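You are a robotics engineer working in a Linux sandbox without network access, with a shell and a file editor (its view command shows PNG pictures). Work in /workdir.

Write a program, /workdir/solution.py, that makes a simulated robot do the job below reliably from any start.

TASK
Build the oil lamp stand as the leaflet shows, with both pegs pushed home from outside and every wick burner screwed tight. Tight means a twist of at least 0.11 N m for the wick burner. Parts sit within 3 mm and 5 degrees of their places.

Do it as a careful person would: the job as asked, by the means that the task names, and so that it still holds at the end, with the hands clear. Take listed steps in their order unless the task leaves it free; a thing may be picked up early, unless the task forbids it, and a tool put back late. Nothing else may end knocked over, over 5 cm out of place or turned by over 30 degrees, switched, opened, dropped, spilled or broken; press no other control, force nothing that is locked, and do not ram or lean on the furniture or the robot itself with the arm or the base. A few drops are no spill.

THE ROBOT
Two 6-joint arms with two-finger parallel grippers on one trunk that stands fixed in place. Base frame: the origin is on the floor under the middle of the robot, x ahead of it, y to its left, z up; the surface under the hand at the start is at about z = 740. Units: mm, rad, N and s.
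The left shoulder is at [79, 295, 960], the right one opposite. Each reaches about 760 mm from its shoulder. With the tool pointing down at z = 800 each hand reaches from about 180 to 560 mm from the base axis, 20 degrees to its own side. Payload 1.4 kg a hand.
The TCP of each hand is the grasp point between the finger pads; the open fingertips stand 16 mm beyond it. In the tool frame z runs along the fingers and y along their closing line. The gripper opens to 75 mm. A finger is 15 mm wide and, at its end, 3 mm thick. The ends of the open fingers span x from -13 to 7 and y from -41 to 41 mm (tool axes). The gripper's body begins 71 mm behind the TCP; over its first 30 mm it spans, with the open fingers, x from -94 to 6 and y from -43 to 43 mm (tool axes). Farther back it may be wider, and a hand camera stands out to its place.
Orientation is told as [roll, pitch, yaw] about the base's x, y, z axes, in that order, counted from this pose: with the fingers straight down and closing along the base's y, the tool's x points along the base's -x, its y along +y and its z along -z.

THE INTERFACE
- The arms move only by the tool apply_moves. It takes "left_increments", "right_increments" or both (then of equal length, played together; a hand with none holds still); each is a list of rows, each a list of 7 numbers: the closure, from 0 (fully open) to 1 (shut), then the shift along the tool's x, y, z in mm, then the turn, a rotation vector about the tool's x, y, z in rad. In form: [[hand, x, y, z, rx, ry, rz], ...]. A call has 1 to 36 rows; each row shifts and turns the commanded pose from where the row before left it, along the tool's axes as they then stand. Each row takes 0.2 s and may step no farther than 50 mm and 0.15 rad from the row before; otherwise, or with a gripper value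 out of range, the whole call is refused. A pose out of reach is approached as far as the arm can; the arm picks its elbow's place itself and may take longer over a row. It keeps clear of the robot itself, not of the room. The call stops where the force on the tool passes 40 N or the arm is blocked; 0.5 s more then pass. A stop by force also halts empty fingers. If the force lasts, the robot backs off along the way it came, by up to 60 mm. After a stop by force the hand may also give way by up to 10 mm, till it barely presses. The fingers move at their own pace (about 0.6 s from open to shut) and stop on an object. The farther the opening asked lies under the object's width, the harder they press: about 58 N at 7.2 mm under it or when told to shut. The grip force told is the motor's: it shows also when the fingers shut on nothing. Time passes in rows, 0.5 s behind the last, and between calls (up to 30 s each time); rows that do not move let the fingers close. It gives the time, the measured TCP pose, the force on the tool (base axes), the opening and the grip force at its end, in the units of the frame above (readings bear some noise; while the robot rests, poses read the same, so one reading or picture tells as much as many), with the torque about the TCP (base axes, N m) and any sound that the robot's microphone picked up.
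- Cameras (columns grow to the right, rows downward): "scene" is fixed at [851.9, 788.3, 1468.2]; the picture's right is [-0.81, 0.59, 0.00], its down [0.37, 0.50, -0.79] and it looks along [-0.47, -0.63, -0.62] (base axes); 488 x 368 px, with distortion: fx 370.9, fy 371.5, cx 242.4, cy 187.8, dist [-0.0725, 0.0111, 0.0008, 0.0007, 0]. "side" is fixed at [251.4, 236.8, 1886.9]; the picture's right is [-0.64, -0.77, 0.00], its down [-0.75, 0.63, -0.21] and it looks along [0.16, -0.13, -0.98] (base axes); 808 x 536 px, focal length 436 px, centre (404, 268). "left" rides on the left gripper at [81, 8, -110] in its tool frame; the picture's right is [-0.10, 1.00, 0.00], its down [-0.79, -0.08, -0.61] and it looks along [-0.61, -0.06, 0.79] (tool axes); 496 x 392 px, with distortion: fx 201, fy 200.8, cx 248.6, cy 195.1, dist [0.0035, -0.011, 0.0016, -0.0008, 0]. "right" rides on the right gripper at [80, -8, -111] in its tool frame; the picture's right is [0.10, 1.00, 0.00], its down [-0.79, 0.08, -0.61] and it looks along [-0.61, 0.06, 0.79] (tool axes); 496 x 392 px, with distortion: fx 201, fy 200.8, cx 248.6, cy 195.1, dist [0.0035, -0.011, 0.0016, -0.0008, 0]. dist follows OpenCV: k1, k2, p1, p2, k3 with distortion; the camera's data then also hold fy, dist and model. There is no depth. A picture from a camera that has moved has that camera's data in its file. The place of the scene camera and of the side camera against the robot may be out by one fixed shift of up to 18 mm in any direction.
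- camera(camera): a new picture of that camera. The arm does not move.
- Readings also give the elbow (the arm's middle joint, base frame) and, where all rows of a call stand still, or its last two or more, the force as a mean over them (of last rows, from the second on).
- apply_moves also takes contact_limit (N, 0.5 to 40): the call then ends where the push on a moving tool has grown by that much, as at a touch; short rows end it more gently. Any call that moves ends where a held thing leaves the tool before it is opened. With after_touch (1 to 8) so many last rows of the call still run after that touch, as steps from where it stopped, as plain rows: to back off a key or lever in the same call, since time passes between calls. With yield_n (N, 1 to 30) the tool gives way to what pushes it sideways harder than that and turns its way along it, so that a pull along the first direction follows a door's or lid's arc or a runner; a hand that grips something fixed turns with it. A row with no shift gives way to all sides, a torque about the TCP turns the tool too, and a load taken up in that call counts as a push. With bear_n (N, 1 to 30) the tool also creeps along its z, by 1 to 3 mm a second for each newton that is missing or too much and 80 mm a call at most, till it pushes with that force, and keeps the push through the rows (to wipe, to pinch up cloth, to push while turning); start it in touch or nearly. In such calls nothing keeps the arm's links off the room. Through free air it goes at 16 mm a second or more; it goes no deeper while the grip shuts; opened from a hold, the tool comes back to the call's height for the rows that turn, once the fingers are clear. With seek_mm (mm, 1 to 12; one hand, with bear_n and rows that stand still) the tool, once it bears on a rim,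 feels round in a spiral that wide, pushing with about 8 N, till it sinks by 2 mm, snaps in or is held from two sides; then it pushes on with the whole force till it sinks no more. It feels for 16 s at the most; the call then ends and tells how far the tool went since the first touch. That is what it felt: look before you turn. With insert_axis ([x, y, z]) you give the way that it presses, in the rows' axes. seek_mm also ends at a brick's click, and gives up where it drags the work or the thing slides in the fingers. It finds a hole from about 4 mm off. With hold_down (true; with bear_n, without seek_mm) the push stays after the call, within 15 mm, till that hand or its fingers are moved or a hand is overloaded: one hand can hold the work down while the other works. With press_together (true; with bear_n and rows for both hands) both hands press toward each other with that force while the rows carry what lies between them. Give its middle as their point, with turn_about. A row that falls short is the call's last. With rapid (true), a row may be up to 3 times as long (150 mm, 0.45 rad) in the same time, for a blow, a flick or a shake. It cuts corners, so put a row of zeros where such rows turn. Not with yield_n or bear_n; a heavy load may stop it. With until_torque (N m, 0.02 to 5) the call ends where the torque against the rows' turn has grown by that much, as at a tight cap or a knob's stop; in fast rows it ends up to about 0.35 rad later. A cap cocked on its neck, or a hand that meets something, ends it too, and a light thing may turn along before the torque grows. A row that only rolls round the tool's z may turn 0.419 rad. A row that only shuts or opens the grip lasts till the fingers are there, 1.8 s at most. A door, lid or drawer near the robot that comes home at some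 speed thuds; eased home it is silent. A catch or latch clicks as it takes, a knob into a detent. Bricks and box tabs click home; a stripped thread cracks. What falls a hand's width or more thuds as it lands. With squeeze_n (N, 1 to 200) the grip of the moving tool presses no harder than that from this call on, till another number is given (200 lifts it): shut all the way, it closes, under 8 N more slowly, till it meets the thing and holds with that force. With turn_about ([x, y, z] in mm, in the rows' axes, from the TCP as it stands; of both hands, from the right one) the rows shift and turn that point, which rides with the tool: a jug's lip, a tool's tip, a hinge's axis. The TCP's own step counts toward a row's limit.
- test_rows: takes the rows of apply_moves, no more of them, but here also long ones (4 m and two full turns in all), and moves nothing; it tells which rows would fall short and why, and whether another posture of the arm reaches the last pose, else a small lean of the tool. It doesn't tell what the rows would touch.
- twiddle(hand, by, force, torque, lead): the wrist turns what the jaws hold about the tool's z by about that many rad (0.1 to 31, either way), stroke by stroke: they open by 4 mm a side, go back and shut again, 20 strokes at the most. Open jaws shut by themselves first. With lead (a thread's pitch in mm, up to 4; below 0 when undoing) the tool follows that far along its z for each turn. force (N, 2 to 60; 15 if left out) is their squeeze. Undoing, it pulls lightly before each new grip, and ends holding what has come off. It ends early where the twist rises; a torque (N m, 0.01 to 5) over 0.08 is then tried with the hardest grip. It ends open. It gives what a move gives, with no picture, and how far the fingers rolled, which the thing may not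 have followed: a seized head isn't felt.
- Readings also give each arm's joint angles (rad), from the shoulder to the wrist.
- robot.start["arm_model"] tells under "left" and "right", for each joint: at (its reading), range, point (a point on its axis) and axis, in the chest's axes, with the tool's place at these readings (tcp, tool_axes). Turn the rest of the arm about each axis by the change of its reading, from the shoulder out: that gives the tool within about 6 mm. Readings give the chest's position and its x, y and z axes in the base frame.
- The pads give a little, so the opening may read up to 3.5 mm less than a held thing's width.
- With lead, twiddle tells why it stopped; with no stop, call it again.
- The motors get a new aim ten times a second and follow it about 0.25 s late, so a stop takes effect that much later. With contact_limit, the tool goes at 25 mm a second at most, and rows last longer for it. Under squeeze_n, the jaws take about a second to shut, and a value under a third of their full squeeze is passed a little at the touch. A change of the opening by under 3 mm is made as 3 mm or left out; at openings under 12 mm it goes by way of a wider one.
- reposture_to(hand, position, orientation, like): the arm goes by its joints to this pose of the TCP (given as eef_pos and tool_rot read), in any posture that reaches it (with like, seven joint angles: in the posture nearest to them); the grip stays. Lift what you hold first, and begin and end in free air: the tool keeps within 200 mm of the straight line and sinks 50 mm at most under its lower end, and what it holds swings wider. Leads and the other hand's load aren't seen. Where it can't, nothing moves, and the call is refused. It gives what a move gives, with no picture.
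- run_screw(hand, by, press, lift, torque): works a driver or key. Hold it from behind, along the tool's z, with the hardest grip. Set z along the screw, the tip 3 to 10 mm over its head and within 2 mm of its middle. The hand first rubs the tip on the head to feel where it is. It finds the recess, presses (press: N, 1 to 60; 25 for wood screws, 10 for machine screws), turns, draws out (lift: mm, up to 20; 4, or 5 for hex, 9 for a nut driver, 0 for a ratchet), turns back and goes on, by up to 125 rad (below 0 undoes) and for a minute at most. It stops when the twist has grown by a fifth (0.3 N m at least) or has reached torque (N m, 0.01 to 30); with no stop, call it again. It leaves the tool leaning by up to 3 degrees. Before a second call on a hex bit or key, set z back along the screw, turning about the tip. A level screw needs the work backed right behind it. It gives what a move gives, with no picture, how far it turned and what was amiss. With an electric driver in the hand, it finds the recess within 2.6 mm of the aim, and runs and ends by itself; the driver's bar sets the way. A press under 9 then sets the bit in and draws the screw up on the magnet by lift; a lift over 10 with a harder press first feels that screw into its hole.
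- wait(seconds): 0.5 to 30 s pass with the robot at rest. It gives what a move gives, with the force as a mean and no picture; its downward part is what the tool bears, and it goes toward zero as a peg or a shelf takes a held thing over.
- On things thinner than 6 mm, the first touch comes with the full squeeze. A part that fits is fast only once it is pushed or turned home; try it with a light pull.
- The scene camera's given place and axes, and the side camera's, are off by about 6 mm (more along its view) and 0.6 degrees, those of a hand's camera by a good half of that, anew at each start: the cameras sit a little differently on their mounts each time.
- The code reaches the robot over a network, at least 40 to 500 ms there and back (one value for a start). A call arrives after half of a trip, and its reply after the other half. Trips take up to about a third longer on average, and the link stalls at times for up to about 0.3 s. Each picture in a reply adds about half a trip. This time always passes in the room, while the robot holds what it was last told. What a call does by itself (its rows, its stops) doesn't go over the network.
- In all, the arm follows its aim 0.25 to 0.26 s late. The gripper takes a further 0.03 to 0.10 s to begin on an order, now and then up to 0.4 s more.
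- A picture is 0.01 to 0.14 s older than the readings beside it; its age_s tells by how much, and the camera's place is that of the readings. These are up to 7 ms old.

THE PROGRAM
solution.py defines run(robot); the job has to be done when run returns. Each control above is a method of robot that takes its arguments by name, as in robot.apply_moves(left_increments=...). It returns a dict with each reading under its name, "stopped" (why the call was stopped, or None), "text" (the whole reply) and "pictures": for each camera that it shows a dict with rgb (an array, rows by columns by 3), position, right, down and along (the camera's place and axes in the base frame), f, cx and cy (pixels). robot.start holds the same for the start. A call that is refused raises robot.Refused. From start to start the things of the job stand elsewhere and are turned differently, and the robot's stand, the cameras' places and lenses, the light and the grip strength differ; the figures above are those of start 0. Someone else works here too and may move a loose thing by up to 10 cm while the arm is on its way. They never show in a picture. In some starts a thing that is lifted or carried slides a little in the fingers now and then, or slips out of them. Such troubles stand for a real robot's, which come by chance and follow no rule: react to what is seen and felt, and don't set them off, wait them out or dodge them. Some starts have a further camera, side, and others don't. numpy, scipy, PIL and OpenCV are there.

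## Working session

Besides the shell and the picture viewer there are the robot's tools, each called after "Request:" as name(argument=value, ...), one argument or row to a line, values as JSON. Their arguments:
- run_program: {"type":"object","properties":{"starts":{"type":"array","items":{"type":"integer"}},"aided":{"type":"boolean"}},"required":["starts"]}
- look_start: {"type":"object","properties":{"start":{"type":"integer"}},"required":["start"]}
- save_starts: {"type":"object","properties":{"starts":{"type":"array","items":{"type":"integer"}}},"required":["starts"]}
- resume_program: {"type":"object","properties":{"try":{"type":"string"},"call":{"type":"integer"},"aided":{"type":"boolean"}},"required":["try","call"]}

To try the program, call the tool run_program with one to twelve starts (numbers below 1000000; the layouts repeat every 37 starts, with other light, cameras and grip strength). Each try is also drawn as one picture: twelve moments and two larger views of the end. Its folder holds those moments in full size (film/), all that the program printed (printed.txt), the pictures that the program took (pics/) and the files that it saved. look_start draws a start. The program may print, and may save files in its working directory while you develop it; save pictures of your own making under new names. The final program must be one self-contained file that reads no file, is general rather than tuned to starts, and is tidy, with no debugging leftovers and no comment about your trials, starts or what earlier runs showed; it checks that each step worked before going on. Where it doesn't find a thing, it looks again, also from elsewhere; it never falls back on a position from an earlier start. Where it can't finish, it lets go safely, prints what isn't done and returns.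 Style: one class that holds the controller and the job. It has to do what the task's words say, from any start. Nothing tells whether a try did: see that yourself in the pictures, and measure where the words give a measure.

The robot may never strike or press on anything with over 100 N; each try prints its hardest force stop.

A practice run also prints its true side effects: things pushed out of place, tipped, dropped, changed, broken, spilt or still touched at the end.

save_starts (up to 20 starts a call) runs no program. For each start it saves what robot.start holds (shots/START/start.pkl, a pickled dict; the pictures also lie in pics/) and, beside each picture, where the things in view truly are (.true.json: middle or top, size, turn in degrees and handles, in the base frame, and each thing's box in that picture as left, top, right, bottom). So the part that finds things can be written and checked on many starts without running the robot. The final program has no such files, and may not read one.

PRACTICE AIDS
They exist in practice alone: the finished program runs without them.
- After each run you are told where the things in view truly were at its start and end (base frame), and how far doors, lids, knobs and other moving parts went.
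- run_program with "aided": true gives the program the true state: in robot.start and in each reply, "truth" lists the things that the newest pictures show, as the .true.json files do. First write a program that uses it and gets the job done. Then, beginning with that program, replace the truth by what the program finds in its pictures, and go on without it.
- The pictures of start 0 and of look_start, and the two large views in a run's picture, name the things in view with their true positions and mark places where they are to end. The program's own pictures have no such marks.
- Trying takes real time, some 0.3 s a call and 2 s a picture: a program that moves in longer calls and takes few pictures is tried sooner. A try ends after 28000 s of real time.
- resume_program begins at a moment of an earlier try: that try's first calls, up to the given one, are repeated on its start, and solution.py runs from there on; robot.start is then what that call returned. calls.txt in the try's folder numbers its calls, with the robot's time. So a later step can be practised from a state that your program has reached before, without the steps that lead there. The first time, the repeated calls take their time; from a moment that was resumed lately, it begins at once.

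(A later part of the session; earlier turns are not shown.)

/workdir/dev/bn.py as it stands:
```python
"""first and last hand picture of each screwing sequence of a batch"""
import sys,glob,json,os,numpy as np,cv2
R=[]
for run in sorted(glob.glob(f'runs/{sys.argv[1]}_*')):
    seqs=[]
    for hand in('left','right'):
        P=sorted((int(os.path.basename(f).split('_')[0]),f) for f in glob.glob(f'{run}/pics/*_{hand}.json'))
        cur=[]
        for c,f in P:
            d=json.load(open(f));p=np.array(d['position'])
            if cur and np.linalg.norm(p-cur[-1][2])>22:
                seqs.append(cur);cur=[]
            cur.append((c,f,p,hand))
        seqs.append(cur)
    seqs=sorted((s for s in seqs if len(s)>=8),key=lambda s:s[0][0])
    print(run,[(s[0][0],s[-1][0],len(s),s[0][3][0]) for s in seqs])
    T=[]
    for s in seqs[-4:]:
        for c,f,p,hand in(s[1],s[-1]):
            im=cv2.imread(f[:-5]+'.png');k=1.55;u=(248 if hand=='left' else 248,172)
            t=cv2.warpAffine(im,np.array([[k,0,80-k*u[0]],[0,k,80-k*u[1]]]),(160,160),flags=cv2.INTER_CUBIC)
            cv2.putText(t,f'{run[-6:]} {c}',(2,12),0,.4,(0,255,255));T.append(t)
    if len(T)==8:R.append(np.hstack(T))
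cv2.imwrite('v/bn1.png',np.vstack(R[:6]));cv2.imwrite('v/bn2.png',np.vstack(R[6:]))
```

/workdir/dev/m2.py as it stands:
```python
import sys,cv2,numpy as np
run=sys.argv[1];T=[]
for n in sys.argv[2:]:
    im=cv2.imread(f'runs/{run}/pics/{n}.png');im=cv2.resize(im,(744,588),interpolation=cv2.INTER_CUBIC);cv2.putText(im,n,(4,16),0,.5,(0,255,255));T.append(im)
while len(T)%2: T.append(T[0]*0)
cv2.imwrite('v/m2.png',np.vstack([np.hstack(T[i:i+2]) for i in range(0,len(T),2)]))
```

```bash
cd /workdir && sed -i 's/if len(s)>=8)/if len(s)>=8 and s[-1][0]-s[0][0]>=50 and s[0][0]>440)/' dev/bn.py && ./py dev/bn.py 046 | cut -c1-140
```

```text
runs/046_start500011 [(460, 571, 14, 'r'), (608, 680, 11, 'l'), (730, 824, 11, 'l'), (875, 952, 11, 'l')]
runs/046_start510034 [(566, 657, 11, 'l'), (696, 791, 12, 'r'), (834, 957, 14, 'l'), (1005, 1116, 13, 'r')]
runs/046_start520020 [(542, 607, 10, 'l'), (660, 751, 13, 'r'), (809, 879, 11, 'l'), (916, 985, 11, 'r')]
runs/046_start530024 [(539, 613, 9, 'r'), (662, 756, 11, 'r'), (805, 922, 15, 'r'), (966, 1056, 11, 'l')]
runs/046_start540022 [(599, 693, 13, 'l'), (734, 827, 11, 'l'), (879, 959, 10, 'r'), (1018, 1076, 9, 'r')]
runs/046_start550001 [(490, 573, 11, 'l'), (614, 727, 15, 'l'), (777, 849, 9, 'r'), (900, 1015, 12, 'r')]
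runs/046_start560033 [(593, 702, 14, 'l'), (755, 820, 10, 'l'), (884, 983, 14, 'l'), (1021, 1099, 13, 'r')]
runs/046_start570034 []
runs/046_start580028 [(532, 632, 14, 'l'), (682, 757, 11, 'l'), (801, 909, 14, 'r'), (955, 1041, 13, 'r')]
runs/046_start590029 [(555, 623, 10, 'r'), (660, 735, 10, 'r'), (776, 832, 10, 'r'), (881, 981, 14, 'l')]
runs/046_start600023 [(497, 574, 10, 'l'), (620, 703, 11, 'l'), (749, 848, 11, 'r'), (900, 1012, 14, 'l')]
runs/046_start610029 [(461, 546, 12, 'l'), (607, 705, 12, 'l'), (744, 844, 14, 'l'), (900, 999, 13, 'l')]
```

View /workdir/v/bn1.png

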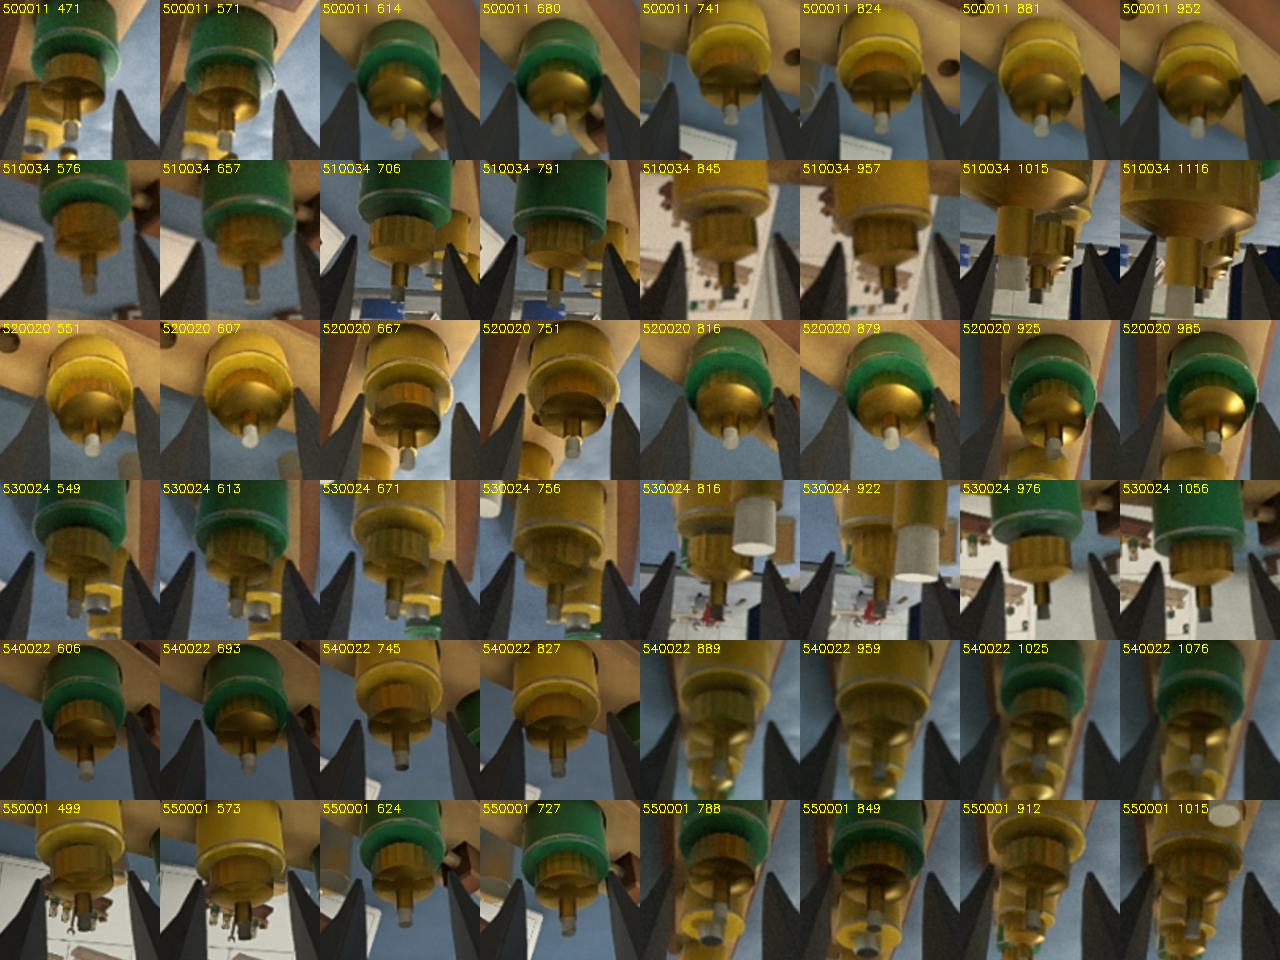

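View /workdir/v/bn2.png

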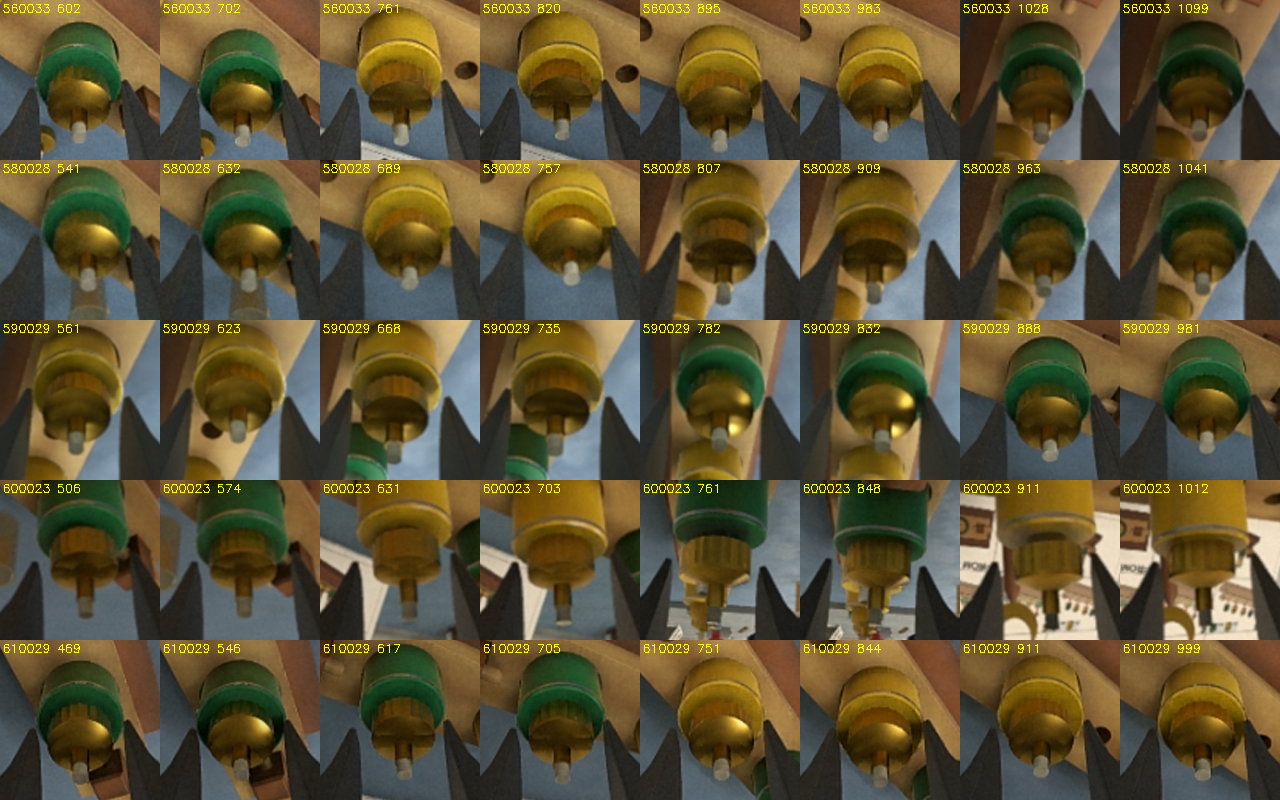

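```bash
cd /workdir && ls runs/046_start510034/pics | grep png | awk -F_ '$1>=1105' | sort -n | tr '\n' ' '
```

```text
1105_right.png 1116_right.png 1132_left.png 1135_right.png 1139_left.png 1141_left.png 1143_left.png 1149_left.png 1151_left.png 1154_left.png 1163_left.png 1171_left.png 1177_left.png 1182_left.png 1184_left.png 1186_left.png 1188_left.png 1192_left.png 1194_left.png 1196_left.png 1201_left.png 1205_left.png 1212_left.png 1217_left.png 1222_right.png 1224_right.png 1226_right.png 1229_right.png 1231_right.png 1233_right.png 1238_right.png 1243_right.png 1249_right.png 1254_right.png 1256_right.png 1258_right.png 1260_right.png 1263_right.png 1266_right.png 1269_right.png 1273_right.png 1278_right.png 1285_right.png 1290_right.png 1293_right.png 1295_right.png 1297_right.png 1303_right.png 1305_right.png 1309_right.png 1315_right.png 1318_right.png 1324_right.png 1331_right.png 1335_left.png 1339_right.png 1344_left.png 1348_right.png 1350_right.png 1352_right.png 1354_right.png 1359_right.png 1361_right.png 1363_right.png 1366_right.png 1368_right.png 1370_right.png 1373_right.png 1375_right.png 1382_right.png 1384_right.png 1386_right.png 1390_left.png 1394_right.png 
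```

```bash
cd /workdir && ./py dev/m2.py 046_start510034 1116_right 1132_left 1135_right 1139_left 1171_left 1177_left
```

```text
(no output)
```

View /workdir/v/m2.png

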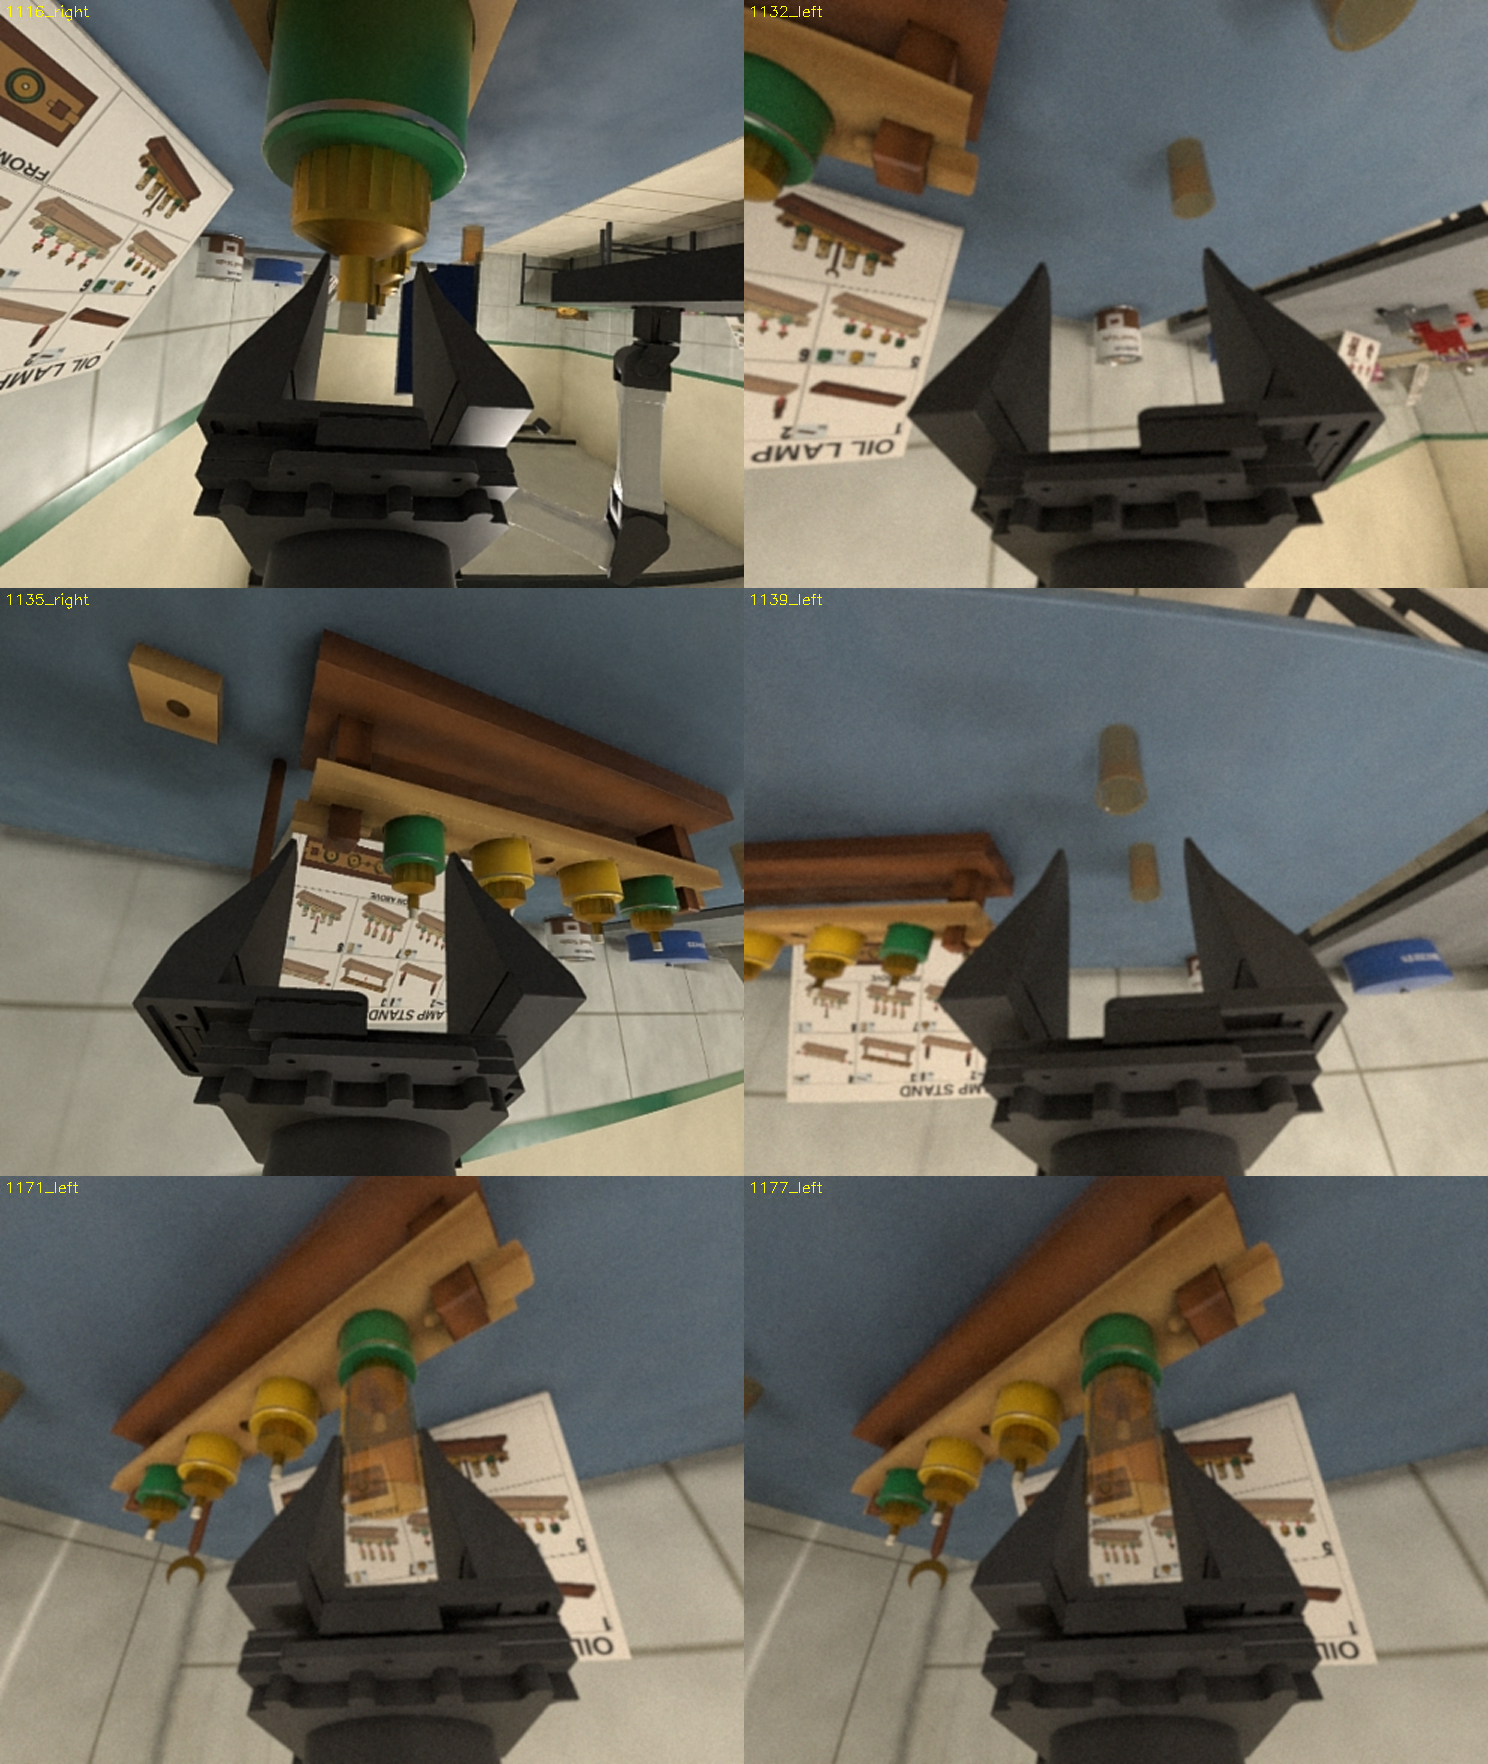

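```bash
cd /workdir && for d in runs/046_*; do cmp -s solution.py $d/solution.py && echo -n "same "; done; echo; sed -n 1,22p solution.py; echo ---; grep -nEi "open\(|pickle|imread|imwrite|np\.(load|save)|truth|debug|todo|batch|trial|layout|start [0-9]|print\(" solution.py; ./py -m py_compile solution.py && echo compiles
```

```text
same same same same same same same same same same same same 
"""Builds the oil lamp stand of the leaflet with two arms and their hand cameras.

Edge models of the parts are fitted to every picture. One Kalman filter holds the
poses of all parts and the errors of both arms, so that a held part can be brought
over its seat by sight. Units are mm, rad, N and s; poses are 4 x 4 matrices.
"""
import contextlib
import itertools

import cv2
import numpy as np
from scipy import ndimage
from scipy.linalg import block_diag
from scipy.optimize import linear_sum_assignment
from scipy.sparse import csgraph
from scipy.spatial.transform import Rotation

X, Y, Z = np.eye(3)
TABLE = 740.0
CLOTH = 2.3  # what is seen of the table lies this far above what carries the parts


---
2445:                print("Setback:", setback)
2457:        print("Not done: " + ", ".join(undone) if undone else "The lamp stand is built.")
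compiles
```

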